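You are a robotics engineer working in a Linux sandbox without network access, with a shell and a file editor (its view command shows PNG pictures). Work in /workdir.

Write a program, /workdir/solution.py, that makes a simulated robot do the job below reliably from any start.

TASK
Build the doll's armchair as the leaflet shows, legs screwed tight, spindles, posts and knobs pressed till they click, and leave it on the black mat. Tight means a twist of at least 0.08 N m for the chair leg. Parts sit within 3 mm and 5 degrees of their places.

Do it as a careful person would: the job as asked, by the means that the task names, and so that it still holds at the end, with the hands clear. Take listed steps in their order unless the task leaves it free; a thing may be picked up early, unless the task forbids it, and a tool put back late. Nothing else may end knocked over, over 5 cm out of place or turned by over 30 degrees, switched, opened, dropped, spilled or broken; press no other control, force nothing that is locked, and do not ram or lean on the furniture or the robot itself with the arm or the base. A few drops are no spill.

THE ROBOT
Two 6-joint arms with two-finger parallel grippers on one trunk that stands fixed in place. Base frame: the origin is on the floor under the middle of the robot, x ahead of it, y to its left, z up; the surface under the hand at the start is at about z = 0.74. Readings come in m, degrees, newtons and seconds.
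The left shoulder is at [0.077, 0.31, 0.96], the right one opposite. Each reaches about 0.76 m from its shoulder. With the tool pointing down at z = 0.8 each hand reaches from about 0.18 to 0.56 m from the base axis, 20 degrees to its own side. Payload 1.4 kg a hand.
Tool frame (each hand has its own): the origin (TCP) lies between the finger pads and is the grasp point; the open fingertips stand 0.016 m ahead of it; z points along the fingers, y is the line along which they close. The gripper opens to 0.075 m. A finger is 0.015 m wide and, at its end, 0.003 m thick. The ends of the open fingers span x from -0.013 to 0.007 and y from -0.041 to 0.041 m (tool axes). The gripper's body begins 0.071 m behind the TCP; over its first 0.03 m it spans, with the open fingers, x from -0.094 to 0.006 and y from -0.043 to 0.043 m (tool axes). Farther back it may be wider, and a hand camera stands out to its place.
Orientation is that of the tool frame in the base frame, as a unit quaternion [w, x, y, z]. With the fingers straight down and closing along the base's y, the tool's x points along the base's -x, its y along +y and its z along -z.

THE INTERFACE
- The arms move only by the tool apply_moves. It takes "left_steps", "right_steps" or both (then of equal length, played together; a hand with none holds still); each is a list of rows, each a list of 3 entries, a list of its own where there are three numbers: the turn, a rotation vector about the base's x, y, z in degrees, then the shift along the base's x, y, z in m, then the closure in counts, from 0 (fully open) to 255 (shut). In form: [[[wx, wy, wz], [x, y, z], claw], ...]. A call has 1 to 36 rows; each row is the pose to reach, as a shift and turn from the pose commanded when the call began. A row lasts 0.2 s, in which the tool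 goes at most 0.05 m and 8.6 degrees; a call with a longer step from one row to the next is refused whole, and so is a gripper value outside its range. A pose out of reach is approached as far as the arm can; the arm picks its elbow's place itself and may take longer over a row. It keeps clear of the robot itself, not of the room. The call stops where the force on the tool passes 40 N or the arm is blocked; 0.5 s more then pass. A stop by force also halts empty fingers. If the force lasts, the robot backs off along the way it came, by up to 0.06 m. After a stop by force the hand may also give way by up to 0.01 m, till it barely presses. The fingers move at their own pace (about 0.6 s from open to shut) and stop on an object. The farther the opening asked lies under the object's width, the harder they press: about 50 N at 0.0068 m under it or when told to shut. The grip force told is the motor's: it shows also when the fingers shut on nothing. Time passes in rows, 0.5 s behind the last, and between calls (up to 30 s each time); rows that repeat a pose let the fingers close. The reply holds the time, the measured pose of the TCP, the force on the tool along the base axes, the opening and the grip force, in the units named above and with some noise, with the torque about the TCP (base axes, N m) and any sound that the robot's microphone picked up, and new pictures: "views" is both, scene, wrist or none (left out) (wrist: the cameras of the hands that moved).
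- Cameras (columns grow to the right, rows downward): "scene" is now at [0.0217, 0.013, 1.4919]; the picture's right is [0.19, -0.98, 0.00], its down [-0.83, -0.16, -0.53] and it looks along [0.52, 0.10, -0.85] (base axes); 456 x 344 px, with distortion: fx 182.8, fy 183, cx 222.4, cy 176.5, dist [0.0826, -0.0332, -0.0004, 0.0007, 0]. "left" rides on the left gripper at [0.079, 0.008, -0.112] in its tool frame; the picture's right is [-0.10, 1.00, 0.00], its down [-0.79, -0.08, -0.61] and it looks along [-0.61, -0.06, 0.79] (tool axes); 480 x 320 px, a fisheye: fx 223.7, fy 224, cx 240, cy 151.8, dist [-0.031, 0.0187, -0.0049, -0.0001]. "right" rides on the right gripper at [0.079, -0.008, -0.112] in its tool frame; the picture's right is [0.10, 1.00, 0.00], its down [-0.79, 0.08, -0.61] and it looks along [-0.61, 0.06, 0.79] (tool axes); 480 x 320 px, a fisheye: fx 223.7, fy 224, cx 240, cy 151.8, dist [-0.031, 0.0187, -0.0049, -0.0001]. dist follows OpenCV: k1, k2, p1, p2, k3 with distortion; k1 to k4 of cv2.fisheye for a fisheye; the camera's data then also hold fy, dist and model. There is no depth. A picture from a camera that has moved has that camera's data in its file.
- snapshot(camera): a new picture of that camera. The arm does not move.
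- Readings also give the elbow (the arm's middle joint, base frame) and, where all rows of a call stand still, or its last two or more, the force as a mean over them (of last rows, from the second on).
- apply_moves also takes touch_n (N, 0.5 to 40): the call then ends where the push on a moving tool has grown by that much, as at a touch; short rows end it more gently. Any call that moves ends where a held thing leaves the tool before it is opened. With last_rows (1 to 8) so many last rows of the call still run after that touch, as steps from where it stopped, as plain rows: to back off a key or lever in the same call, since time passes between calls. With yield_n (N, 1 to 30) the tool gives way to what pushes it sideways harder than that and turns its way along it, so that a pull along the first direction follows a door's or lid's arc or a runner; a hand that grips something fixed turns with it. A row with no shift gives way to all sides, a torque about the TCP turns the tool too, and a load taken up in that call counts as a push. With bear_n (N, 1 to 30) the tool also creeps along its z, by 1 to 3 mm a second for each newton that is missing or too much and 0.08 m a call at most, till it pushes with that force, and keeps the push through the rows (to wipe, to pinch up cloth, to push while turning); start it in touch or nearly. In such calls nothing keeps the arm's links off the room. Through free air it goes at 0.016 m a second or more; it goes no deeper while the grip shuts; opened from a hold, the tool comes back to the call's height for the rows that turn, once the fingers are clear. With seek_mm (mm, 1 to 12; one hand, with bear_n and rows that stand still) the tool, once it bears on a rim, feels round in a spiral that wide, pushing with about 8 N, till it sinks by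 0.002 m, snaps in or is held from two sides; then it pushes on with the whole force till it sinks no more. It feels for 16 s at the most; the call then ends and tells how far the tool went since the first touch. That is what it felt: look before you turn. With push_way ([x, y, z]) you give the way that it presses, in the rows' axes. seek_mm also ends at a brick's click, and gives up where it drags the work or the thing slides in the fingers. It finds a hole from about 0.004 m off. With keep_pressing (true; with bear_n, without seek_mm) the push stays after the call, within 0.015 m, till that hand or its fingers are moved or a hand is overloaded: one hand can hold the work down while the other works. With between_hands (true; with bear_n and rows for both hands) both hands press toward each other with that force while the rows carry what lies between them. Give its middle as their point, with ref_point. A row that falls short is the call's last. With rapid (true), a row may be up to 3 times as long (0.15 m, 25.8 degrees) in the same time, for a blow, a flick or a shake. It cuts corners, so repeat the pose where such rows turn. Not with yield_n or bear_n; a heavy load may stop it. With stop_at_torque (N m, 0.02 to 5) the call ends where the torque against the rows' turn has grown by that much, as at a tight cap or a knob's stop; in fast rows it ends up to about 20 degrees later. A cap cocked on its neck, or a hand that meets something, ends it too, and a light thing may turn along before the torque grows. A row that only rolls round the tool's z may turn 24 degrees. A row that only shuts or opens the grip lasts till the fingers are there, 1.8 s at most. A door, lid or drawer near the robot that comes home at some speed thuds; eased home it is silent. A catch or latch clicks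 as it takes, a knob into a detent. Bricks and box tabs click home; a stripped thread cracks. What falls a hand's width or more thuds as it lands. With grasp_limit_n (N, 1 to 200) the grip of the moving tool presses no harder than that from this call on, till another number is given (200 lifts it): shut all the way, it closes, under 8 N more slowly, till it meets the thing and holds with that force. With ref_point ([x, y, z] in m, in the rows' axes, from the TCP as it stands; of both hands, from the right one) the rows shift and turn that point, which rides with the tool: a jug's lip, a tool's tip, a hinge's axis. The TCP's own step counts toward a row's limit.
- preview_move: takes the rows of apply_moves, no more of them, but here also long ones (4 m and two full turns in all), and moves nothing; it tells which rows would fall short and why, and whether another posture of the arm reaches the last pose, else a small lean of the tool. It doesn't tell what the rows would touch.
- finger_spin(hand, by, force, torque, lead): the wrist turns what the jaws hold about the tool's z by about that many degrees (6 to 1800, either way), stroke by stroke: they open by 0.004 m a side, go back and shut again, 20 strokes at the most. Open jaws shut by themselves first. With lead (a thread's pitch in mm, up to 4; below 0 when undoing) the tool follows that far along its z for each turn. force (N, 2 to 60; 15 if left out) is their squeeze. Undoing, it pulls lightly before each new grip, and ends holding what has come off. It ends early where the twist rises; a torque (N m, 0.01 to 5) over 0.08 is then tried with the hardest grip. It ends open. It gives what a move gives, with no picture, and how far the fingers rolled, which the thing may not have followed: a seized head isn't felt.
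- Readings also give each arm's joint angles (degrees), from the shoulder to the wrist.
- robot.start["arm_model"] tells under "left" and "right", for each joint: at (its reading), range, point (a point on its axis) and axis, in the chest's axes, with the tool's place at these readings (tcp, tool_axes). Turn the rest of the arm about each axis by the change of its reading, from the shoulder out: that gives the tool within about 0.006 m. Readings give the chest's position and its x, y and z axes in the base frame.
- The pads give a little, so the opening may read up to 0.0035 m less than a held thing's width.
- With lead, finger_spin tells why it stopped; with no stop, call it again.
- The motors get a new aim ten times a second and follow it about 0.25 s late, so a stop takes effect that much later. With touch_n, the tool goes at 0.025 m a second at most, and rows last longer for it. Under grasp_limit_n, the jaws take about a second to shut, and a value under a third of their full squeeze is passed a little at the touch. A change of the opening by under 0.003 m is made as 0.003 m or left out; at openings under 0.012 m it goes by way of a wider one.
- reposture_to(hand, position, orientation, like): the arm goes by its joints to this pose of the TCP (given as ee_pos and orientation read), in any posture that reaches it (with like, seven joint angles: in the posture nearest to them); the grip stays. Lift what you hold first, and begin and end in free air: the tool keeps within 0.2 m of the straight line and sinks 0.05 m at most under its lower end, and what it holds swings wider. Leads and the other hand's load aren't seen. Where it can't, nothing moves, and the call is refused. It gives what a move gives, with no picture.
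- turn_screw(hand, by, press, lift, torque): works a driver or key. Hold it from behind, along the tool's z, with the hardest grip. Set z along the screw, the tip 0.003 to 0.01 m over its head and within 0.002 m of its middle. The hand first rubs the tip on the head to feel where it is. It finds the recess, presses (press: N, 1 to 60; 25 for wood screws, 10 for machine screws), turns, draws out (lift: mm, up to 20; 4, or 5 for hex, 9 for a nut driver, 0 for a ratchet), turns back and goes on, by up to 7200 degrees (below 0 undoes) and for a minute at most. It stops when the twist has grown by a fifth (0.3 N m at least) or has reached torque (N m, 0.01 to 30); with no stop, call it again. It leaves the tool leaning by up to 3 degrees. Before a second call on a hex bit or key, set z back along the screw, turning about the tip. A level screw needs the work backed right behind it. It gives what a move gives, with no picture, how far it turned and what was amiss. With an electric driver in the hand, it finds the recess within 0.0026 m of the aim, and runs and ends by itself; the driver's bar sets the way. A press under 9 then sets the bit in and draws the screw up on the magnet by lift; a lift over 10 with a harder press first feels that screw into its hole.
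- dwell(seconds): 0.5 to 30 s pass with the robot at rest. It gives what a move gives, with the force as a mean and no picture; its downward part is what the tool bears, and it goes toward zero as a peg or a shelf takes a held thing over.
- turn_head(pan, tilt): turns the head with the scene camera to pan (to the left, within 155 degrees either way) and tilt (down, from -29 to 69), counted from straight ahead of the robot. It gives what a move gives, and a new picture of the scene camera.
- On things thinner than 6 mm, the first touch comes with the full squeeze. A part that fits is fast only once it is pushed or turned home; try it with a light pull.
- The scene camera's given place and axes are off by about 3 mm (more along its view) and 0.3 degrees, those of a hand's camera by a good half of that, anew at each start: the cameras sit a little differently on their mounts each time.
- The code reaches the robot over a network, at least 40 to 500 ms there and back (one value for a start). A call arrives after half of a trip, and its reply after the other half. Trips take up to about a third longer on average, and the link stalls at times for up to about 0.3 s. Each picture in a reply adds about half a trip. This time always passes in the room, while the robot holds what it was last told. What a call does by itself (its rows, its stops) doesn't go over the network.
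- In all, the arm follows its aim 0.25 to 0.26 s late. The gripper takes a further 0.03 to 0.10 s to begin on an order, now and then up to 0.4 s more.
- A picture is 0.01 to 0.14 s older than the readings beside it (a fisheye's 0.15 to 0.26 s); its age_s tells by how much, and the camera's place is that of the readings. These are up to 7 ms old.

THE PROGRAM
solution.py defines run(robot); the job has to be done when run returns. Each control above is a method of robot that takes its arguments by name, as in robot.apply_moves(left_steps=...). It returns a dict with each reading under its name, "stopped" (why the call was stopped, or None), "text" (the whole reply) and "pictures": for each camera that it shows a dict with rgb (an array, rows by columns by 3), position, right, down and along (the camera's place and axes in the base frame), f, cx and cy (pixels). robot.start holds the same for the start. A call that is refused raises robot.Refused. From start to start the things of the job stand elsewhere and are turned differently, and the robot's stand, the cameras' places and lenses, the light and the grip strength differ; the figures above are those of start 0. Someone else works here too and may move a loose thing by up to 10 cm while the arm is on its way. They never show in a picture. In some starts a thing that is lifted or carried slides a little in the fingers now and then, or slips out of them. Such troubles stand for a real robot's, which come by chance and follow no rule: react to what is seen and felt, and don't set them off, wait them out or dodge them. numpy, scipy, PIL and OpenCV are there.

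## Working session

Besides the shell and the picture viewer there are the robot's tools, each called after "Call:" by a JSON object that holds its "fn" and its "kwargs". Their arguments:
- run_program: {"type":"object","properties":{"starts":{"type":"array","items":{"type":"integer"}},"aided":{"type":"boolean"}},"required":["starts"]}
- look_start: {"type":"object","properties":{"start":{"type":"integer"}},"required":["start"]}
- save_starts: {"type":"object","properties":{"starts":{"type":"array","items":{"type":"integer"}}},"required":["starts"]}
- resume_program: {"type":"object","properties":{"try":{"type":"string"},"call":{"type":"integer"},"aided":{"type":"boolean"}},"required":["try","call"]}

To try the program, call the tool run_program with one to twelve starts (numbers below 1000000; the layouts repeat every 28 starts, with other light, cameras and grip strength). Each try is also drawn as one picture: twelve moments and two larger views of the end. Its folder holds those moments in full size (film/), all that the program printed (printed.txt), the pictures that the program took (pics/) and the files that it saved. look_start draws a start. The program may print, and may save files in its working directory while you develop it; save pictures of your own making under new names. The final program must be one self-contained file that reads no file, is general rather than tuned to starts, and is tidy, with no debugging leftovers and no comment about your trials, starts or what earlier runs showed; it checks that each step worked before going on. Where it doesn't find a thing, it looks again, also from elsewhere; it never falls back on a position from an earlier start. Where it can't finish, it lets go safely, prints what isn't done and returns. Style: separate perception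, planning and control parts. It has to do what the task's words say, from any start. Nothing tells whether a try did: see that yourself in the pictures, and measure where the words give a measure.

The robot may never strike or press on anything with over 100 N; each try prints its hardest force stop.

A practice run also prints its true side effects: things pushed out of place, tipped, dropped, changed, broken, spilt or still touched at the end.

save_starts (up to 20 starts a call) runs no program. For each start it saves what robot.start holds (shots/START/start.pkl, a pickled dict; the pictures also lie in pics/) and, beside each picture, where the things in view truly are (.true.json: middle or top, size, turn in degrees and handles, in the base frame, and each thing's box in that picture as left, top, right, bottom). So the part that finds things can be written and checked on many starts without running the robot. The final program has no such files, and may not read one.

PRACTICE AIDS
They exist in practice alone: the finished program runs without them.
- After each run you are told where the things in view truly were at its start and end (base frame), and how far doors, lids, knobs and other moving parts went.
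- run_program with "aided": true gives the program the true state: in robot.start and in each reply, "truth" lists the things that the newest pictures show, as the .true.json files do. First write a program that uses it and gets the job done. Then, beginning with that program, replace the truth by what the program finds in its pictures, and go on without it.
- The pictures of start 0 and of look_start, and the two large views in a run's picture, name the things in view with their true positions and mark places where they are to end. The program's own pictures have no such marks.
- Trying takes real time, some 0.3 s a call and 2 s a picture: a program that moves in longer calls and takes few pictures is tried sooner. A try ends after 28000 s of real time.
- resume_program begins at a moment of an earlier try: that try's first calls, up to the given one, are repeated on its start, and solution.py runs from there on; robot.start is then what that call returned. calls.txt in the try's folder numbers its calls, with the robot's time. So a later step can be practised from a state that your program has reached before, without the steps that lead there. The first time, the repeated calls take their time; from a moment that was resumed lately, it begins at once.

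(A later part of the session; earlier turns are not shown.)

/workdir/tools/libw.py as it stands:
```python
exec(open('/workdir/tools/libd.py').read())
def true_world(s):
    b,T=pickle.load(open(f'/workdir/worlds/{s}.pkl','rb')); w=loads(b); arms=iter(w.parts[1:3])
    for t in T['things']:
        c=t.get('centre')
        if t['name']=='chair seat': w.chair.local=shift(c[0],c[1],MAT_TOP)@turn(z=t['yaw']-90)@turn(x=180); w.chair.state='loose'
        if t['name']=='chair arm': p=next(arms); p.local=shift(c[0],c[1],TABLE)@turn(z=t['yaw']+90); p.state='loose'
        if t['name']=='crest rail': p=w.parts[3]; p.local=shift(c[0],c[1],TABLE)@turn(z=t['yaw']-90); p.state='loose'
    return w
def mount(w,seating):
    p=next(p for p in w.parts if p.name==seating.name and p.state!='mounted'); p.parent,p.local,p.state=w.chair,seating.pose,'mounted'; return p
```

```bash
cd /workdir; cat tools/mock.py | cut -c1-240
```

```text
"""Kinematic stand-in for the simulator: checks logic and planning only.  usage: mock.py start [vision] [fault=kind@n,...]"""
exec(open('/workdir/tools/libw.py').read())
import copy, traceback
ALL=LEG_SEATINGS+sum(UPPER_SEATINGS,[])
class Mock:
    class Refused(Exception): pass
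    def __init__(s,n,vision,faults=()):
        s.vision,s.faults,s.t,s.n,s.pics=vision,dict(faults),0.,0,0; s.rng=np.random.default_rng(n)
        s.start=pickle.load(open(f'/workdir/shots/{n%28}/start.pkl','rb')); w=s.w=true_world(n%28); s.takes=0; s.worst={}
        spots=[c for c in pickle.load(open('/workdir/worlds/knobs.pkl','rb'))[n%28][:2] if c[1]-w.station.position[1]>0.11 or c[0]-w.station.position[0]<-0.13]
        for p in w.parts[4:6]:
            if spots: c=spots.pop(0); p.local=shift(c[0],c[1],TABLE)@turn(z=s.rng.uniform(0,360))@RESTS['knob'][0]; p.state='loose'
            else: s.scatter(p,w.station.position+(0,.25,0),0.22)
        if 'rackknob' in sys.argv:
            k=w.parts[5]; k.local=w.station.T@shift(0.136+s.rng.uniform(0.0115,0.014),s.rng.uniform(0.15,0.36))@turn(z=s.rng.uniform(0,360))@RESTS['knob'][0]; print('MOCK: knob at',k.middle.round(3),round(heading(k.T[:3,2])))
        s.cmd={h:h.linkage.tool(h.q) for h in w.hands}; s.claw={h:0 for h in w.hands}; s.leg={}; s.rig=None
        for h in w.hands: s.place(h,h.q,0.075)
        s.carried={}
    def scatter(s,p,near,within):
        w=s.w
        while True:
            c=near+s.rng.uniform(-within,within,3)
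            if not w.on_bench(c,p.shapes[0].radius) or not 0.22<c[0]<0.56 or abs(c[1])>0.4: continue
            T=shift(c[0],c[1],w.floor_at(c))@turn(z=s.rng.uniform(0,360))@RESTS[p.name][0]
            if clearance(carry_probes(T[None],p.probes),[t for t in w.surroundings() if t not in (p,w.mat,w.bench,w.border)],0.05)[0]>0.025 and w.floor_at(c)==TABLE: break
        p.parent,p.local,p.state=None,T,'loose'
    def place(s,h,q,width):
        h.q,h.width=q,width; h.local=h.linkage.tool(q); h.things=h.body(h,q,width)
    def reply(s,text=''):
        r=dict(stopped=None,text=text,time_s=s.t,pictures={})
        for h in s.w.hands:
            r.update({h.side+'_ee_pos':origin(h.T),h.side+'_orientation':np.roll(Rotation.from_matrix(h.T[:3,:3]).as_quat(),1),h.side+'_gripper_width':h.width,h.side+'_wrist_force':[0,0,0],h.side+'_ft_torque':[0,0,0]})
        return r
    def pinched(s,h):
        g=np.array([(x,y,z) for x in (-.005,0,.004) for z in (0,.006,.012) for y in np.arange(-h.width/2,h.width/2,0.0005)]); best=(0,None,0)
        for p in s.w.parts:
            if p.state=='unseen' or length(p.position-h.position)>0.25: continue
            y=g[p.clearance(carry(h.T,g))<0,1]
            if len(y)>2 and np.ptp(y)>best[0]: best=(np.ptp(y)+0.0002,p,(y.max()+y.min())/2)
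        return best
    def seat_of(s,p):
        for x in ALL:
            o=carry(inverse(s.w.chair.T@x.pose),p.position)
            if x.name==p.name and length(o[:2])<0.005 and o[2]<x.mouths[0]: return x
    def drop(s,h):
        p,h.held=h.held,None; p.attach(None); x=s.seat_of(p); w=s.w
        if x: p.parent,p.local,p.state=w.chair,x.pose,'mounted'; return
        p.state='loose'; best=None
        for rest in ([resting(w.balls(p),SHAPES["seat"][0].centre,T) for T in [turn(x=180),np.eye(4)]+[turn(x=180-SIDE_ANGLE)@turn(z=y) for y in (0,90,180,270)]] if p is w.chair else RESTS[p.name]):
            a=angle_between(p.T[2,:3],rest[2,:3]) if not isinstance(p.shapes[0],Turning) else abs(p.T[2,2]-rest[2,2])
            if best is None or a<best[0]: best=(a,rest)
        k=2 if isinstance(p.shapes[0],Turning) and abs(best[1][2,2])<.9 else int(np.abs(best[1][2,:2]).argmin())
        yaw=heading(p.T[:3,k])-heading(best[1][:3,k]); m=p.middle
        if p is w.chair and best[1][2,2]>.9 and best[0]>4: p.local=lowering(p.T,h.T,lying_side(p),best[0])[0]; m=p.middle
        p.local=shift(m[0],m[1],w.floor_at(m))@turn(z=yaw)@best[1]
    def apply_moves(s,**kw):
        text=''; stopped=None
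        for h in s.w.hands:
            rows=kw.get(h.side+'_steps')
            if not rows: continue
            assert 1<=len(rows)<=36; base=s.cmd[h]; last=np.zeros(6); b=next(x for x in s.rig.world.hands if x.side==h.side); servo=s.rig.servos[b]
            for r,d,claw in rows:
                assert length(vec(r)-last[:3])<=8.6 and length(vec(d)-last[3:])<=0.05; last=np.r_[r,d]; s.t+=0.2
                s.cmd[h]=pose(origin(base)+d,rotation_of(r)@base[:3,:3]); aim=h.linkage.joints(s.cmd[h]); before=h.T
                if np.isnan(aim).any(): print('MOCK: unreachable aim'); continue
                if shoving(): continue
                if (len(rows)>8 and claw==s.claw[h] and (s.leg.get(h) or length(vec(r))>1e-3 and not pressing()) or r is rows[-1][0]):
                    aim=aim-servo.load(h.q); s.place(h,np.clip(h.q,aim-FRICTION,aim+FRICTION),h.width)
                if h in s.leg:
                    leg=s.leg[h]; a=-rotvec_of(h.T[:3,:3]@before[:3,:3].T)[2]; over=max(leg.turned+a-1080,0); leg.turned+=a-over
                    s.w.chair.local=turn_about(leg.position,(0,0,-over))@s.w.chair.local
                if claw!=s.claw[h]:
                    s.claw[h]=claw; width=float(np.interp(claw,(0,100,190,255),(.075,.0461,.019,0)))
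                    if claw==255:
                        width,p,y=s.pinched(h)
                        if p is not None and p.name=='leg' and p.state=='mounted':
                            if servo_screwing(): s.leg[h]=p; p=None
                            else: p=s.w.chair
                        if p is not None:
                            p.attach(h); p.local=shift(y=-y)@p.local; p.state,h.held='held',p; s.takes+=1; s.carried[h]=0
                    else:
                        s.leg.pop(h,None)
                        if h.held: s.drop(h)
                    s.place(h,h.q,width)
            if h.held:
                s.carried[h]+=1; f=s.faults.get(s.takes)
                if f=='slide' and s.carried[h]==3: h.held.local=turn(y=12)@shift(z=0.005)@h.held.local; print('MOCK: slide',h.held.name)
                if f=='slip' and s.carried[h]==3:
                    p=h.held; s.drop(h); s.place(h,h.q,0.0); stopped='slipped'; print('MOCK: slip',p.name)
                    if p is not s.w.chair: s.scatter(p,p.middle,0.15)
            if h.held and servo.push is not None and servo.push[0][2]<-10 and s.seat_of(h.held): text='heard: click'
            for name,things in () if 'fast' in sys.argv else (('hand',h.things[:4]),('load',s.w.assembly(h.held) if h.held else [])):
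                own=s.w.assembly(h.held) if h.held else []
                obs=[t for t in s.w.surroundings()+s.w.other(h).things if t not in own and t is not s.leg.get(h) and (name=='hand' or t.name in('finger','housing','camera','link','leaflet'))]
                for t in things:
                    for o in obs:
                        c=clearance(carry_probes(t.T[None],t.probes),[o])[0]
                        if c<-0.0015: print(f'MOCK: touch {h.side} {t.name} - {o.name} {1000*c:.1f} at call {s.n}')
        s.t+=0.9; s.n+=1; r=s.reply(text); r['stopped']=stopped; return r
    def turn_head(s,**k): return s.reply()
    def dwell(s,**k): return s.reply()
    def snapshot(s,camera):
        s.t+=0.7; s.n+=1; s.pics+=1; r=s.reply(); w=s.w; pic=dict(s.start['pictures'][camera])
        if s.faults.get(s.takes+1)=='move':
            h=w.hands[camera=='right']; near=[p for p in w.parts if p.state=='loose' and length(p.middle-h.position)<0.08]
            if near: s.scatter(near[0],near[0].middle,0.08); print('MOCK: moved',near[0].name); del s.faults[s.takes+1]
        v=w.view(camera,pic); T=v.T; pic.update(position=origin(T),right=T[:3,0],down=T[:3,1],along=T[:3,2])
        if s.vision:
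            px=np.stack(np.meshgrid(*[np.arange(n) for n in v.size]),-1); rays=v.rays(px)
            rg,ti=cast(v.position,rays.reshape(-1,3),w.scene(v)); rg=rg.reshape(px.shape[:2]); ti=ti.reshape(px.shape[:2]+(3,))
            ti=np.where(np.isnan(ti),np.where(np.isfinite(rg)[...,None],(0.5,0.1,-0.25),(0.2,-0.15,0.02)),ti)+(-0.25,0.17,4.45/4)
            g=4*ti[...,2]-(ti[...,0]-ti[...,1])/3; rgb=np.exp(np.stack([g+ti[...,0],g,g-ti[...,1]],-1))
            P=rays*np.minimum(rg,3)[...,None]; nrm=unit(np.cross(np.roll(P,-1,0)-P,np.roll(P,-1,1)-P))
            rgb=rgb*(0.75+0.25*np.abs(nrm@unit(vec(.3,.2,1))))[...,None]-6
            pic['rgb']=np.clip(cv2.GaussianBlur(rgb.astype(np.float32),(0,0),0.7)+s.rng.normal(0,1.5,rgb.shape),0,255).astype(np.uint8)
        r['pictures']={camera:pic}; return r
def shoving(): return any(f.name=='push' for f in traceback.extract_stack())
def pressing(): return any(f.name=='press' for f in traceback.extract_stack())
def servo_screwing(): return any(f.name=='screw' for f in traceback.extract_stack())
def blind(m):
    World.belies=lambda *a: False
    def twin(w,p):
        c=[t for t in m.w.parts if t.name==p.name]; return min(c,key=lambda t:length(t.middle-p.middle))
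    def track(w,pictures,subjects=(),least=0):
        missing=[]
        for p in subjects:
            t=twin(w,p)
            if length(t.middle-p.middle)>0.015: missing.append(p); continue
            T=t.T
            if isinstance(p.shapes[0],Turning): T=T@turn(z=heading((inverse(T)@p.T)[:3,0]))
            elif p.name=='crest' and T[:3,0]@p.T[:3,0]+T[:3,1]@p.T[:3,1]<0: T=T@turn(z=180)
            p.local=T if p.parent is None else inverse(p.parent.T)@T
        return missing
    def candidates(w,p,view,near=None,within=1.):
        known=[x for x in w.parts if x is not p and x.name==p.name and x.state!='unseen']
        return [t.T for t in m.w.parts if t.name==p.name and t.state=='loose' and (t.name!='knob' or view.bares(t.middle[None],[x for x in w.scene(view) if x.name!='knob'])[0]) and all(length(t.middle-k.middle)>0.012 for k in known) and (ne
    def identify(w,p,view,guesses): p.parent,p.local,p.state=None,guesses[0],'loose'; p.doubt=p.drift(); return .9
    def survey(w,pic): w.head=m.w.head; w.station.local=m.w.station.local; w.leaflet.local=m.w.leaflet.local; return True
    World.track,World.candidates,World.identify,World.survey=track,candidates,identify,survey
    def locate(w,views): w.chair.parent,w.chair.local,w.chair.state=None,m.w.chair.T,'loose'; w.chair.doubt=w.chair.drift(); return True
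    World.locate_chair=locate
    World.calibrate=lambda *a:None; World.is_gone=lambda *a:False
    World.find_between_pads=lambda w,p,*a: setattr(p,'local',inverse(p.parent.T)@twin(w,p).T) or True
def trace(cls,*names):
    for name in names:
        def f(self,*a,_f=getattr(cls,name),_n=name,**k):
            t=time.process_time(); r0=M.t
            try: return _f(self,*a,**k)
            finally: print(f'   {_n}',*[getattr(x,'name',None) or getattr(getattr(x,'hand',None),'side','') for x in a],f'cpu {time.process_time()-t:.0f} robot {M.t-r0:.0f}',flush=True)
        setattr(cls,name,f)
if __name__=='__main__':
    n=int(sys.argv[1]); faults=[(int(x.split('@')[1]),x.split('@')[0]) for x in sys.argv[2:] if '@' in x]
    M=Mock(n,'vision' in sys.argv,faults)
    if not M.vision: blind(M)
    _init=Rig.__init__
    def init(self,*a): _init(self,*a); M.rig=self
    Rig.__init__=init
    if 'fast' in sys.argv:
        def screw(self,leg,seating):
            t=min((p for p in M.w.parts if p.name=='leg'),key=lambda p:length(p.position-leg.position)); plan_strokes(self.world,leg); leg.local=seating.pose; leg.done=True
            M.w.chair.local=turn_about(t.position,(0,0,-M.rng.uniform(6,16)))@M.w.chair.local; self.world.track({},[self.chair]) or 0; self.chair.local=M.w.chair.T
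        Fitter.screw=screw
    if 'trace' in sys.argv: trace(Job,'mount','get_ready'); trace(Fitter,'carry_by_leg','stand_up','put_down'); trace(Finder,'search'); trace(Job,'stand_chair','clear_ground')
    if 'dump' in sys.argv:
        _c=Job.clear_away
        def c(self): open(f'/tmp/mock{n}.pkl','wb').write(dumps(self.world)); _c(self)
        Job.clear_away=c
    if 'exp' in sys.argv:
        os.makedirs('/tmp/expdir',exist_ok=True); os.chdir('/tmp/expdir'); exec(open('/workdir/tools/dbg.py').read()); STATE=None; exec(open('/workdir/exp.py').read())
    run(M); print(f'start {n}: robot {M.t:.0f}s calls {M.n} pics {M.pics} cpu {time.process_time():.0f} takes {M.takes}', 'true mounted',sum(p.state=='mounted' for p in M.w.parts),'yaw %.0f'%heading(M.w.chair.T[:3,0]),(M.w.chair.position-M.
```

```bash
cd /workdir; ls; pgrep -af mock.py; wc -l src/*; wc solution.py
```

```text
__pycache__
bak
exp.py
exp1.py
exp2.py
exp3.py
exp_full.py
old
pics
runs
shots
solution.py
src
start0
t1.py
t10.py
t11.py
t12.py
t13.py
t14.py
t15.py
t16.py
t17.py
t18.py
t19.py
t2.py
t20.py
t21.py
t22.py
t23.py
t24.py
t25.py
t26.py
t3.py
t4.py
t5.py
t6.py
t7.py
t8.py
t9.py
tools
view
worlds
   380 src/a_geometry.py
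   132 src/b1_models.py
    76 src/b2_kinematics.py
   308 src/c_vision.py
   413 src/d_world.py
   167 src/e_planning.py
   512 src/f_grasping.py
   219 src/g_control.py
   147 src/h1_skills.py
   179 src/h2_finding.py
   235 src/h3_fitting.py
   191 src/i_job.py
  2959 total
  2959  17992 151728 solution.py
```

```bash
cd /workdir; export OMP_NUM_THREADS=1; cat tools/mock.py | head -150; cat tools/L.sh
```

```text
"""Kinematic stand-in for the simulator: checks logic and planning only.  usage: mock.py start [vision] [fault=kind@n,...]"""
exec(open('/workdir/tools/libw.py').read())
import copy, traceback
ALL=LEG_SEATINGS+sum(UPPER_SEATINGS,[])
class Mock:
    class Refused(Exception): pass
    def __init__(s,n,vision,faults=()):
        s.vision,s.faults,s.t,s.n,s.pics=vision,dict(faults),0.,0,0; s.rng=np.random.default_rng(n)
        s.start=pickle.load(open(f'/workdir/shots/{n%28}/start.pkl','rb')); w=s.w=true_world(n%28); s.takes=0; s.worst={}
        spots=[c for c in pickle.load(open('/workdir/worlds/knobs.pkl','rb'))[n%28][:2] if c[1]-w.station.position[1]>0.11 or c[0]-w.station.position[0]<-0.13]
        for p in w.parts[4:6]:
            if spots: c=spots.pop(0); p.local=shift(c[0],c[1],TABLE)@turn(z=s.rng.uniform(0,360))@RESTS['knob'][0]; p.state='loose'
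            else: s.scatter(p,w.station.position+(0,.25,0),0.22)
        if 'rackknob' in sys.argv:
            k=w.parts[5]; k.local=w.station.T@shift(0.136+s.rng.uniform(0.0115,0.014),s.rng.uniform(0.15,0.36))@turn(z=s.rng.uniform(0,360))@RESTS['knob'][0]; print('MOCK: knob at',k.middle.round(3),round(heading(k.T[:3,2])))
        s.cmd={h:h.linkage.tool(h.q) for h in w.hands}; s.claw={h:0 for h in w.hands}; s.leg={}; s.rig=None
        for h in w.hands: s.place(h,h.q,0.075)
        s.carried={}
    def scatter(s,p,near,within):
        w=s.w
        while True:
            c=near+s.rng.uniform(-within,within,3)
            if not w.on_bench(c,p.shapes[0].radius) or not 0.22<c[0]<0.56 or abs(c[1])>0.4: continue
            T=shift(c[0],c[1],w.floor_at(c))@turn(z=s.rng.uniform(0,360))@RESTS[p.name][0]
            if clearance(carry_probes(T[None],p.probes),[t for t in w.surroundings() if t not in (p,w.mat,w.bench,w.border)],0.05)[0]>0.025 and w.floor_at(c)==TABLE: break
        p.parent,p.local,p.state=None,T,'loose'
    def place(s,h,q,width):
        h.q,h.width=q,width; h.local=h.linkage.tool(q); h.things=h.body(h,q,width)
    def reply(s,text=''):
        r=dict(stopped=None,text=text,time_s=s.t,pictures={})
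        for h in s.w.hands:
            r.update({h.side+'_ee_pos':origin(h.T),h.side+'_orientation':np.roll(Rotation.from_matrix(h.T[:3,:3]).as_quat(),1),h.side+'_gripper_width':h.width,h.side+'_wrist_force':[0,0,0],h.side+'_ft_torque':[0,0,0]})
        return r
    def pinched(s,h):
        g=np.array([(x,y,z) for x in (-.005,0,.004) for z in (0,.006,.012) for y in np.arange(-h.width/2,h.width/2,0.0005)]); best=(0,None,0)
        for p in s.w.parts:
            if p.state=='unseen' or length(p.position-h.position)>0.25: continue
            y=g[p.clearance(carry(h.T,g))<0,1]
            if len(y)>2 and np.ptp(y)>best[0]: best=(np.ptp(y)+0.0002,p,(y.max()+y.min())/2)
        return best
    def seat_of(s,p):
        for x in ALL:
            o=carry(inverse(s.w.chair.T@x.pose),p.position)
            if x.name==p.name and length(o[:2])<0.005 and o[2]<x.mouths[0]: return x
    def drop(s,h):
        p,h.held=h.held,None; p.attach(None); x=s.seat_of(p); w=s.w
        if x: p.parent,p.local,p.state=w.chair,x.pose,'mounted'; return
        p.state='loose'; best=None
        for rest in ([resting(w.balls(p),SHAPES["seat"][0].centre,T) for T in [turn(x=180),np.eye(4)]+[turn(x=180-SIDE_ANGLE)@turn(z=y) for y in (0,90,180,270)]] if p is w.chair else RESTS[p.name]):
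            a=angle_between(p.T[2,:3],rest[2,:3]) if not isinstance(p.shapes[0],Turning) else abs(p.T[2,2]-rest[2,2])
            if best is None or a<best[0]: best=(a,rest)
        k=2 if isinstance(p.shapes[0],Turning) and abs(best[1][2,2])<.9 else int(np.abs(best[1][2,:2]).argmin())
        yaw=heading(p.T[:3,k])-heading(best[1][:3,k]); m=p.middle
        if p is w.chair and best[1][2,2]>.9 and best[0]>4: p.local=lowering(p.T,h.T,lying_side(p),best[0])[0]; m=p.middle
        p.local=shift(m[0],m[1],w.floor_at(m))@turn(z=yaw)@best[1]
    def apply_moves(s,**kw):
        text=''; stopped=None
        for h in s.w.hands:
            rows=kw.get(h.side+'_steps')
            if not rows: continue
            assert 1<=len(rows)<=36; base=s.cmd[h]; last=np.zeros(6); b=next(x for x in s.rig.world.hands if x.side==h.side); servo=s.rig.servos[b]
            for r,d,claw in rows:
                assert length(vec(r)-last[:3])<=8.6 and length(vec(d)-last[3:])<=0.05; last=np.r_[r,d]; s.t+=0.2
                s.cmd[h]=pose(origin(base)+d,rotation_of(r)@base[:3,:3]); aim=h.linkage.joints(s.cmd[h]); before=h.T
                if np.isnan(aim).any(): print('MOCK: unreachable aim'); continue
                if shoving(): continue
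                if (len(rows)>8 and claw==s.claw[h] and (s.leg.get(h) or length(vec(r))>1e-3 and not pressing()) or r is rows[-1][0]):
                    aim=aim-servo.load(h.q); s.place(h,np.clip(h.q,aim-FRICTION,aim+FRICTION),h.width)
                if h in s.leg:
                    leg=s.leg[h]; a=-rotvec_of(h.T[:3,:3]@before[:3,:3].T)[2]; over=max(leg.turned+a-1080,0); leg.turned+=a-over
                    s.w.chair.local=turn_about(leg.position,(0,0,-over))@s.w.chair.local
                if claw!=s.claw[h]:
                    s.claw[h]=claw; width=float(np.interp(claw,(0,100,190,255),(.075,.0461,.019,0)))
                    if claw==255:
                        width,p,y=s.pinched(h)
                        if p is not None and p.name=='leg' and p.state=='mounted':
                            if servo_screwing(): s.leg[h]=p; p=None
                            else: p=s.w.chair
                        if p is not None:
                            p.attach(h); p.local=shift(y=-y)@p.local; p.state,h.held='held',p; s.takes+=1; s.carried[h]=0
                    else:
                        s.leg.pop(h,None)
                        if h.held: s.drop(h)
                    s.place(h,h.q,width)
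            if h.held:
                s.carried[h]+=1; f=s.faults.get(s.takes)
                if f=='slide' and s.carried[h]==3: h.held.local=turn(y=12)@shift(z=0.005)@h.held.local; print('MOCK: slide',h.held.name)
                if f=='slip' and s.carried[h]==3:
                    p=h.held; s.drop(h); s.place(h,h.q,0.0); stopped='slipped'; print('MOCK: slip',p.name)
                    if p is not s.w.chair: s.scatter(p,p.middle,0.15)
            if h.held and servo.push is not None and servo.push[0][2]<-10 and s.seat_of(h.held): text='heard: click'
            for name,things in () if 'fast' in sys.argv else (('hand',h.things[:4]),('load',s.w.assembly(h.held) if h.held else [])):
                own=s.w.assembly(h.held) if h.held else []
                obs=[t for t in s.w.surroundings()+s.w.other(h).things if t not in own and t is not s.leg.get(h) and (name=='hand' or t.name in('finger','housing','camera','link','leaflet'))]
                for t in things:
                    for o in obs:
                        c=clearance(carry_probes(t.T[None],t.probes),[o])[0]
                        if c<-0.0015: print(f'MOCK: touch {h.side} {t.name} - {o.name} {1000*c:.1f} at call {s.n}')
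        s.t+=0.9; s.n+=1; r=s.reply(text); r['stopped']=stopped; return r
    def turn_head(s,**k): return s.reply()
    def dwell(s,**k): return s.reply()
    def snapshot(s,camera):
        s.t+=0.7; s.n+=1; s.pics+=1; r=s.reply(); w=s.w; pic=dict(s.start['pictures'][camera])
        if s.faults.get(s.takes+1)=='move':
            h=w.hands[camera=='right']; near=[p for p in w.parts if p.state=='loose' and length(p.middle-h.position)<0.08]
            if near: s.scatter(near[0],near[0].middle,0.08); print('MOCK: moved',near[0].name); del s.faults[s.takes+1]
        v=w.view(camera,pic); T=v.T; pic.update(position=origin(T),right=T[:3,0],down=T[:3,1],along=T[:3,2])
        if s.vision:
            px=np.stack(np.meshgrid(*[np.arange(n) for n in v.size]),-1); rays=v.rays(px)
            rg,ti=cast(v.position,rays.reshape(-1,3),w.scene(v)); rg=rg.reshape(px.shape[:2]); ti=ti.reshape(px.shape[:2]+(3,))
            ti=np.where(np.isnan(ti),np.where(np.isfinite(rg)[...,None],(0.5,0.1,-0.25),(0.2,-0.15,0.02)),ti)+(-0.25,0.17,4.45/4)
            g=4*ti[...,2]-(ti[...,0]-ti[...,1])/3; rgb=np.exp(np.stack([g+ti[...,0],g,g-ti[...,1]],-1))
            P=rays*np.minimum(rg,3)[...,None]; nrm=unit(np.cross(np.roll(P,-1,0)-P,np.roll(P,-1,1)-P))
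            rgb=rgb*(0.75+0.25*np.abs(nrm@unit(vec(.3,.2,1))))[...,None]-6
            pic['rgb']=np.clip(cv2.GaussianBlur(rgb.astype(np.float32),(0,0),0.7)+s.rng.normal(0,1.5,rgb.shape),0,255).astype(np.uint8)
        r['pictures']={camera:pic}; return r
def shoving(): return any(f.name=='push' for f in traceback.extract_stack())
def pressing(): return any(f.name=='press' for f in traceback.extract_stack())
def servo_screwing(): return any(f.name=='screw' for f in traceback.extract_stack())
def blind(m):
    World.belies=lambda *a: False
    def twin(w,p):
        c=[t for t in m.w.parts if t.name==p.name]; return min(c,key=lambda t:length(t.middle-p.middle))
    def track(w,pictures,subjects=(),least=0):
        missing=[]
        for p in subjects:
            t=twin(w,p)
            if length(t.middle-p.middle)>0.015: missing.append(p); continue
            T=t.T
            if isinstance(p.shapes[0],Turning): T=T@turn(z=heading((inverse(T)@p.T)[:3,0]))
            elif p.name=='crest' and T[:3,0]@p.T[:3,0]+T[:3,1]@p.T[:3,1]<0: T=T@turn(z=180)
            p.local=T if p.parent is None else inverse(p.parent.T)@T
        return missing
    def candidates(w,p,view,near=None,within=1.):
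        known=[x for x in w.parts if x is not p and x.name==p.name and x.state!='unseen']
        return [t.T for t in m.w.parts if t.name==p.name and t.state=='loose' and (t.name!='knob' or view.bares(t.middle[None],[x for x in w.scene(view) if x.name!='knob'])[0]) and all(length(t.middle-k.middle)>0.012 for k in known) and (near is None or length(t.middle-near)<within)]
    def identify(w,p,view,guesses): p.parent,p.local,p.state=None,guesses[0],'loose'; p.doubt=p.drift(); return .9
    def survey(w,pic): w.head=m.w.head; w.station.local=m.w.station.local; w.leaflet.local=m.w.leaflet.local; return True
    World.track,World.candidates,World.identify,World.survey=track,candidates,identify,survey
    def locate(w,views): w.chair.parent,w.chair.local,w.chair.state=None,m.w.chair.T,'loose'; w.chair.doubt=w.chair.drift(); return True
    World.locate_chair=locate
    World.calibrate=lambda *a:None; World.is_gone=lambda *a:False
    World.find_between_pads=lambda w,p,*a: setattr(p,'local',inverse(p.parent.T)@twin(w,p).T) or True
def trace(cls,*names):
    for name in names:
        def f(self,*a,_f=getattr(cls,name),_n=name,**k):
            t=time.process_time(); r0=M.t
            try: return _f(self,*a,**k)
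            finally: print(f'   {_n}',*[getattr(x,'name',None) or getattr(getattr(x,'hand',None),'side','') for x in a],f'cpu {time.process_time()-t:.0f} robot {M.t-r0:.0f}',flush=True)
        setattr(cls,name,f)
L () 
{ 
    grep -a "^\[" runs/$1/printed.txt | awk -F'[][ ]' -v a=$2 -v b=$3 '$2>=a && $2<=b' | grep -av "\] apply_moves stops so far: [0-9]*$" | sed 's/hand out of reach, approached as far as the arm can//; s/ w[0-9]*\]/]/' | cut -c1-${4:-200}
}
```

```bash
cd /workdir; cat src/i_job.py src/h3_fitting.py
```

```text
# ======================================================================================
# The job.
# ======================================================================================

ATTEMPTS = 6


class Job:
    def __init__(self, rig):
        self.rig, self.world, self.chair = rig, rig.world, rig.world.chair
        self.finder, self.fitter = Finder(rig), Fitter(rig)

    def persist(self, step, *arguments):
        """Do a step. After any trouble, sort things out and go on with it."""
        trouble = None
        for hand in self.world.hands:
            hand.shunned, hand.wariness = [], 0.0
        for part in self.world.parts:
            part.elusive = False
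        for _ in range(ATTEMPTS):
            try:
                if trouble:
                    self.recover(trouble)
                return step(*arguments)
            except (Stuck, ValueError) as error:
                print("Trouble:", error)
                trouble = error
        raise Stuck(str(trouble))

    def recover(self, trouble):
        """Get the empty hands clear, and find again what has gone astray."""
        lost = [trouble.part] if getattr(trouble, "part", None) else []
        for hand in self.world.hands:
            hand.shunned.append(hand.q)
            self.rig.exert(hand)
            if hand.held is self.chair or hand.held and hand.width < EMPTY_WIDTH:
                lost.append(hand.held)
                self.let_go(hand)
            elif not hand.held and self.rig.servos[hand].claw == claw_for(0):
                self.rig.set_opening(hand, max(hand.width + 2 * FINGER_GAP, 0.03))
        places = {part: part.middle for part in lost}
        if self.chair in lost:
            self.finder.spot_chair()
        for hand in self.world.hands:
            if not hand.held and Space(self.world, hand).clearance(hand.q[None])[0] < ROUTE_MARGIN:
                self.fitter.withdraw(hand)
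        for part, place in places.items():
            self.finder.find_again(part)
            part.elusive = length(part.middle - place) < 0.004

    def let_go(self, hand):
        """Open a hand where what it holds cannot fall: on the chair, on the mat, or where it was taken from."""
        part = hand.held
        if any(part is self.world.occupant(seating) for seating in LEG_SEATINGS + sum(UPPER_SEATINGS, [])):
            self.fitter.release(part, RELEASE_GAP, self.chair)
        elif hand.width < EMPTY_WIDTH:
            self.fitter.release(part, 2 * FINGER_GAP)
        elif part is self.chair:
            landed = hovering(self.world, pose(rotation=part.T[:3, :3]), carry(part.T, CHAIR_MIDDLE))
            with contextlib.suppress(Stuck):
                self.fitter.glide(hand, landed @ inverse(part.local), step=0.004, free=False)
            self.fitter.release(part, 2 * FINGER_GAP)
        else:
            self.fitter.put_down(part, part.taken_from)

    def site(self, seating):
        return Site(self.chair.T @ seating.pose, seating.mouths[0] + 0.02, RELEASE_GAP)

    def choose(self, name):
        """The part of a kind to take next."""
        spares = [part for part in self.world.parts if part.name == name and part.state != "mounted"]
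        return min(spares, key=lambda part: (("held", "loose", "racked", "unseen").index(part.state),
                                             abs(part.position[1] - self.chair.position[1])))

    def set_down(self, part, place):
        self.fitter.put_down(part, place)
        self.finder.find_again(part)

    def bring(self, part, seating):
        """Get a part into a hand that can fit it, by way of the bench if that needs a new grip."""
        if part.state == "unseen":
            self.finder.find(part)
        for _ in range(8):
            move = plan_carry(self.world, part, self.site(seating))
            if part.state != "held":
                self.fitter.pick_up(part, move)
            elif move.last:
                return move
            else:
                self.set_down(part, move.target.pose)
        raise Stuck(f"no good grip on the {part.name}")

    def mount(self, seating):
        """Fit a part to a place on the chair. If one is on its way there already, go on with that."""
        part = self.world.occupant(seating)
        if part is None:
            part = self.choose(seating.name)
            self.fitter.present(part, self.bring(part, seating), seating)
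        elif part.state == "mounted" and part.name != "leg" and not part.done:
            self.fitter.take_as_planned(part, plan_carry(self.world, part, self.site(seating)))
        if part.state == "held":
            self.fitter.insert(part, seating)
        if part.name == "leg" and not part.done:
            self.fitter.screw(part, seating)

    def open_places(self, seatings):
        return [seating for seating in seatings if not getattr(self.world.occupant(seating), "done", False)]

    def mount_all(self, seatings):
        """Fill some places of one kind, working towards the side that the parts come from."""
        while places := self.open_places(seatings):
            foot = self.world.hand_for(places[0].name).linkage.foot
            self.persist(self.mount, max(places, key=lambda seating: length(origin(self.chair.T @ seating.pose) - foot)))

    def clear_ground(self):
        """Move the loose parts that the chair would hem in."""
        for part in sorted(self.world.parts[1:], key=lambda part: part.state != "held"):
            if part.state == "loose" and (move := plan_clearing(self.world, part)):
                self.fitter.pick_up(part, move)
            if part.state == "held":
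                move = plan_clearing(self.world, part)
                self.set_down(part, move.target.pose if move else part.taken_from)

    def stand_chair(self, is_done):
        for _ in range(5):
            if is_done():
                return
            turnover = plan_turnover(self.world)
            if turnover.tipped:
                self.fitter.stand_up(turnover)
            else:
                self.fitter.carry_by_leg(turnover)
        raise Stuck("the chair cannot be stood on the mat")

    def get_ready(self):
        self.finder.survey()
        self.persist(self.finder.find_chair)
        self.try_to(self.finder.find_loose_parts)

    def try_to(self, step, *arguments):
        """Do a step that only makes the later ones easier."""
        try:
            self.persist(step, *arguments)
        except Stuck:
            self.clear_away()

    def assemble(self):
        self.try_to(self.clear_ground)
        self.mount_all(LEG_SEATINGS)
        self.try_to(self.finder.find_loose_parts, True)
        self.try_to(self.clear_ground)
        self.persist(self.stand_chair, lambda: self.chair.T[2, 2] > 0.9)
        self.try_to(self.stand_chair, self.world.stands_on_mat)
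        for seatings in UPPER_SEATINGS:
            self.mount_all(seatings)
        self.clear_away()
        self.persist(self.fitter.look, ["scene"], self.chair)

    def clear_away(self):
        """Let go of everything and park the hands."""
        for hand in self.world.hands:
            with contextlib.suppress(Stuck):
                self.rig.exert(hand)
                if hand.held:
                    self.let_go(hand)
            with contextlib.suppress(Stuck):
                if self.rig.servos[hand].claw == claw_for(0) and not hand.held:
                    self.rig.set_opening(hand, hand.width + 2 * FINGER_GAP)
                if Space(self.world, hand).clearance(hand.q[None])[0] < ROUTE_MARGIN:
                    self.fitter.withdraw(hand)
                self.fitter.park(hand)

    def left_undone(self):
        undone = [f"{len(places)} x {places[0].name}" for seatings in [LEG_SEATINGS] + UPPER_SEATINGS
                  if (places := self.open_places(seatings))]
        return undone + ["standing the chair on the mat"] * (not self.world.stands_on_mat())


def run(robot):
    job = Job(Rig(robot, World(robot.start)))
    try:
        job.get_ready()
        job.assemble()
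    except Stuck as trouble:
        print("Giving up:", trouble)
    finally:
        job.clear_away()
    undone = job.left_undone()
    print("Not done: " + ", ".join(undone) if undone else "The chair is built and stands on the mat.")


# ======================================================================================
# Control: fitting parts, screwing legs and turning the chair over.
# ======================================================================================

DOWN = vec(0, 0, -1)
STROKE_OPENING = 0.040
THREAD_PITCH = 0.001
THREAD_LENGTH = 0.003
SURELY_FREE = 1020
CLICKING = ("spindle", "tall post", "short post", "knob")
FIRM_PUSHES = (19, 25, 32)
GENTLE_PUSHES = (4, 8)


class Fitter(Skills):
    def tool_for(self, part, home, height):
        """The pose of the tool with which a held part is so high above its home, which is given in the chair's axes."""
        return self.chair.T @ home @ shift(z=height) @ inverse(part.local)

    def height_of(self, part, home):
        return carry(inverse(self.chair.T @ home) @ part.T, part.pins)[:, 2].max()

    def is_past(self, part, home, mouth):
        """Whether a part has gone down past a mouth. The farther aside it seems, the surer that must be, since the arm flexes."""
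        aside = np.linalg.norm((carry(inverse(self.chair.T @ home) @ part.T, part.pins) - part.pins)[:, :2], axis=1).max()
        return mouth - self.height_of(part, home) > np.clip(aside, 0.003, 0.006)

    def home_of(self, part, seating):
        """The pose of a part when it is home. It keeps the way that it faces as far as its symmetry allows."""
        facing, step = heading((inverse(self.chair.T @ seating.pose) @ part.T)[:3, 0]), SYMMETRY[part.name]
        return seating.pose @ turn(z=step * round(facing / step) if step else facing)

    def watch(self, part):
        """Bring a held part and the chair up to date."""
        self.look(self.eyes(part.parent, part.position), part, self.chair)

    def present(self, part, move, seating):
        """Hold a part just above the place where it meets the chair, in sight of the other hand's camera."""
        hand, home, mouth = move.hand, inverse(self.chair.T) @ move.target.pose, seating.mouths[0]
        tools = [self.tool_for(part, home, height) for height in (mouth + 0.02, mouth / 2, 0)]
        self.make_way(hand, tools)
        self.travel(hand, tools[0])
        self.post_watcher(hand, origin(move.target.pose @ shift(z=seating.mouths[:2].mean())), tools)
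        part.doubt = widen(part.doubt, 3 * part.drift())
        self.watch(part)
        if leeway(hand.joints_for(np.array([self.tool_for(part, home, height) for height in (mouth, 0)]))).min() < 1:
            raise Stuck(f"the {part.name} cannot be fitted in this grip")
        self.rig.clicked, part.pressed = False, 0
        self.glide(hand, self.tool_for(part, home, mouth + 0.02), self.tool_for(part, home, mouth + 0.005))

    def scrub(self, part, home, mouth):
        """Rub a part round in a widening spiral on the rim that it has landed on, pressing lightly."""
        hand, twist = part.parent, 1.2 * (len(part.pins) > 1)
        spiral = [turn(z=angle) @ shift(0.0006 + angle / 600000) @ turn(z=twist * math.sin(angle / 130) - angle)
                  for angle in range(0, 1081, 45)]
        self.rig.exert(hand, 2.5 * DOWN, part.position, later=True)
        self.glide(hand, *[self.tool_for(part, home @ offset, mouth - 0.002) for offset in spiral],
                   self.tool_for(part, home, mouth - 0.005), step=0.002, free=False)
        self.rig.exert(hand, later=True)

    def engage(self, part, home, mouth):
        """Lower a part past a height at which it may catch. If it lands on the rim, scrub; if that fails, lift it and aim anew."""
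        hand = part.parent
        for _ in range(5):
            if self.height_of(part, home) > mouth + 0.008:
                self.glide(hand, self.tool_for(part, home, mouth + 0.005), step=0.006, free=False)
            self.watch(part)
            if self.height_of(part, home) > mouth:
                self.rig.settle(hand, self.tool_for(part, home, mouth + 0.003), carry(part.local, part.pins), within=0.0007, tries=4)
            self.glide(hand, self.tool_for(part, home, mouth - 0.007), step=0.003, free=False)
            if not self.is_past(part, home, mouth):
                self.scrub(part, home, mouth)
            if self.is_past(part, home, mouth):
                return
            self.glide(hand, self.tool_for(part, home, mouth + 0.004), step=0.004, free=False)
            part.doubt = widen(part.doubt, 2 * part.drift())
        raise Stuck(f"the {part.name} does not find its place")

    def press(self, part, home):
        """Push harder and harder, until the part has clicked or, if it is one that does not click, is down."""
        hand, clicks = part.parent, part.name in CLICKING
        forces = FIRM_PUSHES if clicks else GENTLE_PUSHES
        for force in forces:
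            if self.rig.clicked if clicks else self.height_of(part, home) < 0.0007:
                break
            self.make_way(hand, [self.rig.aim_for(hand, share * force * DOWN, part.middle) for share in (0.3, 0.65, 1)])
            part.pressed += force == FIRM_PUSHES[-1]
            if self.rig.push(hand, force * DOWN, part.middle):
                break
        self.check(hand, self.rig.exert(hand, rows=6))
        part.done = clicks and self.rig.clicked

    def insert(self, part, seating):
        """Take a held part down to its home from wherever it is on the way there, and let go of it."""
        hand, home = part.parent, self.home_of(part, seating)
        for mouth in seating.mouths:
            if not self.is_past(part, home, mouth):
                self.engage(part, home, mouth)
        self.glide(hand, self.tool_for(part, home, 0.001 if part.name == "leg" else -0.001), step=0.004, free=False)
        if part.name != "leg":
            self.press(part, home)
        if part.name in CLICKING and not part.done:
            part.doubt = widen(part.doubt, 3 * part.drift())
            self.watch(part)
            if not self.is_past(part, home, seating.mouths[0]):
                raise Stuck(f"the {part.name} is not in its hole")
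        self.release(part, FINGER_GAP if part.name == "leg" else RELEASE_GAP, self.chair)
        part.local = home
        self.withdraw(hand)
        if part.name != "leg" and not part.done:
            self.verify(part, home, hand)

    def verify(self, part, home, hand):
        """Make sure by sight that a part is home which has not clicked: it has no click, or it has twice taken the hardest push."""
        part.doubt = spread(tilt=2, yaw=1, xy=0.0007, z=0.003)
        self.look(self.eyes(hand, part.position), part, self.chair)
        *aside, height = origin(inverse(home) @ part.local)
        if part.name in CLICKING and part.pressed < 2 or math.hypot(*aside, max(height, 0)) > 0.002 or gap(part.local, home)[1] > 3:
            raise Stuck(f"the {part.name} is not home")
        part.local, part.done = home, True

    def screw(self, leg, seating):
        """Turn a leg stroke by stroke, until it is so tight that it drags the seat round while it is pressed down."""
        def follow_thread():
            leg.local = seating.pose @ shift(z=max(THREAD_LENGTH - THREAD_PITCH * leg.turned / 360, 0))

        def tools(*angles):
            follow_thread()
            return [pose(leg.position, facing) @ turn(z=first - angle) @ grip.pose for angle in angles]

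        def arc(start, end, free=False):
            self.glide(hand, *tools(*np.linspace(start, end, int(abs(end - start) / 10) + 2)[1:]), step=0.022, free=free)

        def drags_seat(angle):
            """Go on with a stroke in small steps. Gives the angle reached, and whether the seat has come along."""
            self.look([hand.side], self.chair)
            before = heading(self.chair.T[:3, 0])
            while angle < span - 6:
                step = min(12, span - angle)
                arc(angle, angle + step)
                angle, leg.turned = angle + step, leg.turned + step
                self.chair.local = turn_about(leg.position, DOWN * step / 3) @ self.chair.local
                self.chair.doubt = widen(self.chair.doubt, seen_from(inverse(leg.local), spread(yaw=5)))
                self.look([hand.side], self.chair)
                if wrap(before - heading(self.chair.T[:3, 0])) > 4:
                    return angle, True
            return angle, False

        follow_thread()
        (hand, grip, first, span), facing = plan_strokes(self.world, leg), leg.T[:3, :3]
        self.make_way(hand, tools(*np.linspace(0, span, 5)))
        self.rig.set_opening(hand, STROKE_OPENING, later=True)
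        entry = Space(self.world, hand, STROKE_OPENING).withdrawal(*tools(span / 2))
        if entry is None:
            raise Stuck("no way to a leg")
        entry = inverse(*tools(span / 2)) @ entry
        self.travel(hand, tools(span / 2)[0] @ entry)
        self.look([hand.side], leg, self.chair)
        self.glide(hand, tools(span / 2)[0] @ entry, *tools(*np.linspace(span / 2, 0, 10)), step=0.014)
        while leg.turned < 2 * SURELY_FREE:
            self.look([hand.side], self.chair)
            self.rig.settle(hand, *tools(0), within=0.0012, tries=3)
            angle = min(span, max(SURELY_FREE - leg.turned, 0))
            leg.turned += angle
            self.rig.shut(hand, later=True)
            self.rig.exert(hand, DOWN * (2 if angle == span else 5), leg.position, later=True)
            arc(0, angle)
            self.check_grip(hand, grip, leg)
            if angle < span:
                angle, leg.done = drags_seat(angle)
            self.rig.exert(hand, later=True)
            self.rig.set_opening(hand, STROKE_OPENING, later=not leg.done)
            if leg.done:
                return self.withdraw(hand)
            arc(angle, 0, free=True)
        raise Stuck("a leg does not get tight")

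    def hangs_firmly(self, hand):
        """Look at the chair in a hand. Tells whether it is seen, and has not swung far between the pads."""
        self.chair.doubt = widen(self.chair.doubt, 2 * self.chair.drift())
        pictures = self.rig.pictures(hand.side, "scene")
        seen = (not self.world.track(pictures, [self.chair])
                or self.world.find_between_pads(self.chair, pictures, (0, 15, -15), (0, 0.012, -0.012, 0.024, -0.024)))
        return seen and gap(self.chair.local, inverse(self.chair.grip.pose))[1] < 30

    def tumble(self, turnover, landing):
        """Take the chair, carry it along a path with its weight borne, and land it. If that fails on the way, take it back."""
        hand, grip, path = turnover.hand, turnover.grip, turnover.path

        def bear(*poses, step=0.012):
            """Take the chair through some poses, making up for as much of its swing between the pads as the arm can."""
            ways = [np.array(poses) @ blend(inverse(self.chair.local), grip.pose, share) for share in (0, 0.35, 0.7, 1)]
            tools = next((way for way in ways if leeway(hand.joints_for(way)).min() > 1 and straight_way(hand, way) is not None), ways[-1])
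            self.glide(hand, *tools, step=step, free=False)
            trail.extend(tools)

        self.make_way(hand, path[::3] @ grip.pose)
        self.take(hand, grip, self.chair)
        trail, as_taken = [hand.T], self.chair.local
        self.rig.exert(hand, -CHAIR_WEIGHT * DOWN, carry(self.chair.T, CHAIR_MIDDLE), rows=4, later=True)
        try:
            for poses in ([shift(z=HOVER) @ self.chair.T], path[1:5], path[5:9], [*path[9:-1], shift(z=HOVER) @ landing]):
                bear(*poses)
                if not self.hangs_firmly(hand):
                    raise Lost(self.chair)
        except Stuck:
            if hand.width > EMPTY_WIDTH:
                self.chair.local = as_taken
                self.glide(hand, *trail[::-1], free=False)
            raise
        bear(shift(z=-0.002) @ landing, step=0.004)
        self.rig.exert(hand, rows=3)

    def carry_by_leg(self, turnover):
        """Move the chair, or lay it on its side. It lands first right under the leg that is held, so that nothing twists that leg loose."""
        hand, end = turnover.hand, turnover.path[-1]
        held, axis = origin(end @ turnover.grip.pose), end[:3, 2]
        self.tumble(turnover, turn_about(held, 1.5 * axis * np.sign(np.cross(axis, origin(end) - held)[2])) @ end)
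        self.leave(self.chair, end)
        self.withdraw(hand)
        self.chair.doubt = self.chair.doubt_on_bench(tilt=2, yaw=3, xy=0.004, z=0.001)
        self.look([hand.side, "scene"], self.chair)

    def stand_up(self, turnover):
        """Stand the chair on two feet, and let it down on the others with the lower finger."""
        hand, end, side = turnover.hand, turnover.path[-1], lying_side(self.chair)
        self.tumble(turnover, end)
        self.leave(self.chair, end, (FORK_OPENING - turnover.grip.width) / 2)
        self.chair.local, way = lowering(self.chair.T, hand.T, side, turnover.tipped)
        self.glide(hand, *way, step=0.006, free=False)
        self.chair.doubt = self.chair.doubt_on_bench(tilt=0.3, yaw=3, xy=0.005, z=0.001)
        self.withdraw(hand)
        self.look([hand.side, "scene"], self.chair)
```

```bash
cd /workdir; export OMP_NUM_THREADS=1; sed -n 150,200p tools/mock.py; (timeout 560 python3 tools/mock.py 21 fast vision slip@14 exp > /tmp/m21.txt 2>&1; grep -n -a "TROUBLE\|Trouble\|MOCK: sl" /tmp/m21.txt | cut -c1-200)
```

```text
        setattr(cls,name,f)
if __name__=='__main__':
    n=int(sys.argv[1]); faults=[(int(x.split('@')[1]),x.split('@')[0]) for x in sys.argv[2:] if '@' in x]
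    M=Mock(n,'vision' in sys.argv,faults)
    if not M.vision: blind(M)
    _init=Rig.__init__
    def init(self,*a): _init(self,*a); M.rig=self
    Rig.__init__=init
    if 'fast' in sys.argv:
        def screw(self,leg,seating):
            t=min((p for p in M.w.parts if p.name=='leg'),key=lambda p:length(p.position-leg.position)); plan_strokes(self.world,leg); leg.local=seating.pose; leg.done=True
            M.w.chair.local=turn_about(t.position,(0,0,-M.rng.uniform(6,16)))@M.w.chair.local; self.world.track({},[self.chair]) or 0; self.chair.local=M.w.chair.T
        Fitter.screw=screw
    if 'trace' in sys.argv: trace(Job,'mount','get_ready'); trace(Fitter,'carry_by_leg','stand_up','put_down'); trace(Finder,'search'); trace(Job,'stand_chair','clear_ground')
    if 'dump' in sys.argv:
        _c=Job.clear_away
        def c(self): open(f'/tmp/mock{n}.pkl','wb').write(dumps(self.world)); _c(self)
        Job.clear_away=c
    if 'exp' in sys.argv:
        os.makedirs('/tmp/expdir',exist_ok=True); os.chdir('/tmp/expdir'); exec(open('/workdir/tools/dbg.py').read()); STATE=None; exec(open('/workdir/exp.py').read())
    run(M); print(f'start {n}: robot {M.t:.0f}s calls {M.n} pics {M.pics} cpu {time.process_time():.0f} takes {M.takes}', 'true mounted',sum(p.state=='mounted' for p in M.w.parts),'yaw %.0f'%heading(M.w.chair.T[:3,0]),(M.w.chair.position-M.w.station.position)[:2].round(3))
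64:Trouble: need at least one array to concatenate
65:[79 157s w59] ## TROUBLE need at least one array to concatenate vstack < fit < match < match < track < track < screw < mount < persist
84:Trouble: need at least one array to concatenate
85:[103 198s w63] ## TROUBLE need at least one array to concatenate vstack < fit < match < match < track < track < screw < mount < persist
104:Trouble: need at least one array to concatenate
105:[126 244s w69] ## TROUBLE need at least one array to concatenate vstack < fit < match < match < track < track < screw < mount < persist
126:Trouble: need at least one array to concatenate
127:[148 286s w75] ## TROUBLE need at least one array to concatenate vstack < fit < match < match < track < track < screw < mount < persist
299:MOCK: slip short post
300:Trouble: the short post is not where it should be
301:[354 763s w157] ## TROUBLE the short post is not where it should be check < travel < present < mount < persist
453:Trouble: the crest is not where it should be
454:[506 1103s w210] ## TROUBLE the crest is not where it should be look < verify < insert < mount < persist
463:Trouble: no way to bring the crest to its place
464:[518 1134s w225] ## TROUBLE no way to bring the crest to its place plan_carry < bring < mount < persist
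472:Trouble: no way to bring the crest to its place
473:[526 1145s w241] ## TROUBLE no way to bring the crest to its place plan_carry < bring < mount < persist
481:Trouble: no way to bring the crest to its place
482:[534 1155s w256] ## TROUBLE no way to bring the crest to its place plan_carry < bring < mount < persist
490:Trouble: no way to bring the crest to its place
491:[542 1165s w272] ## TROUBLE no way to bring the crest to its place plan_carry < bring < mount < persist
499:Trouble: no way to bring the crest to its place
```

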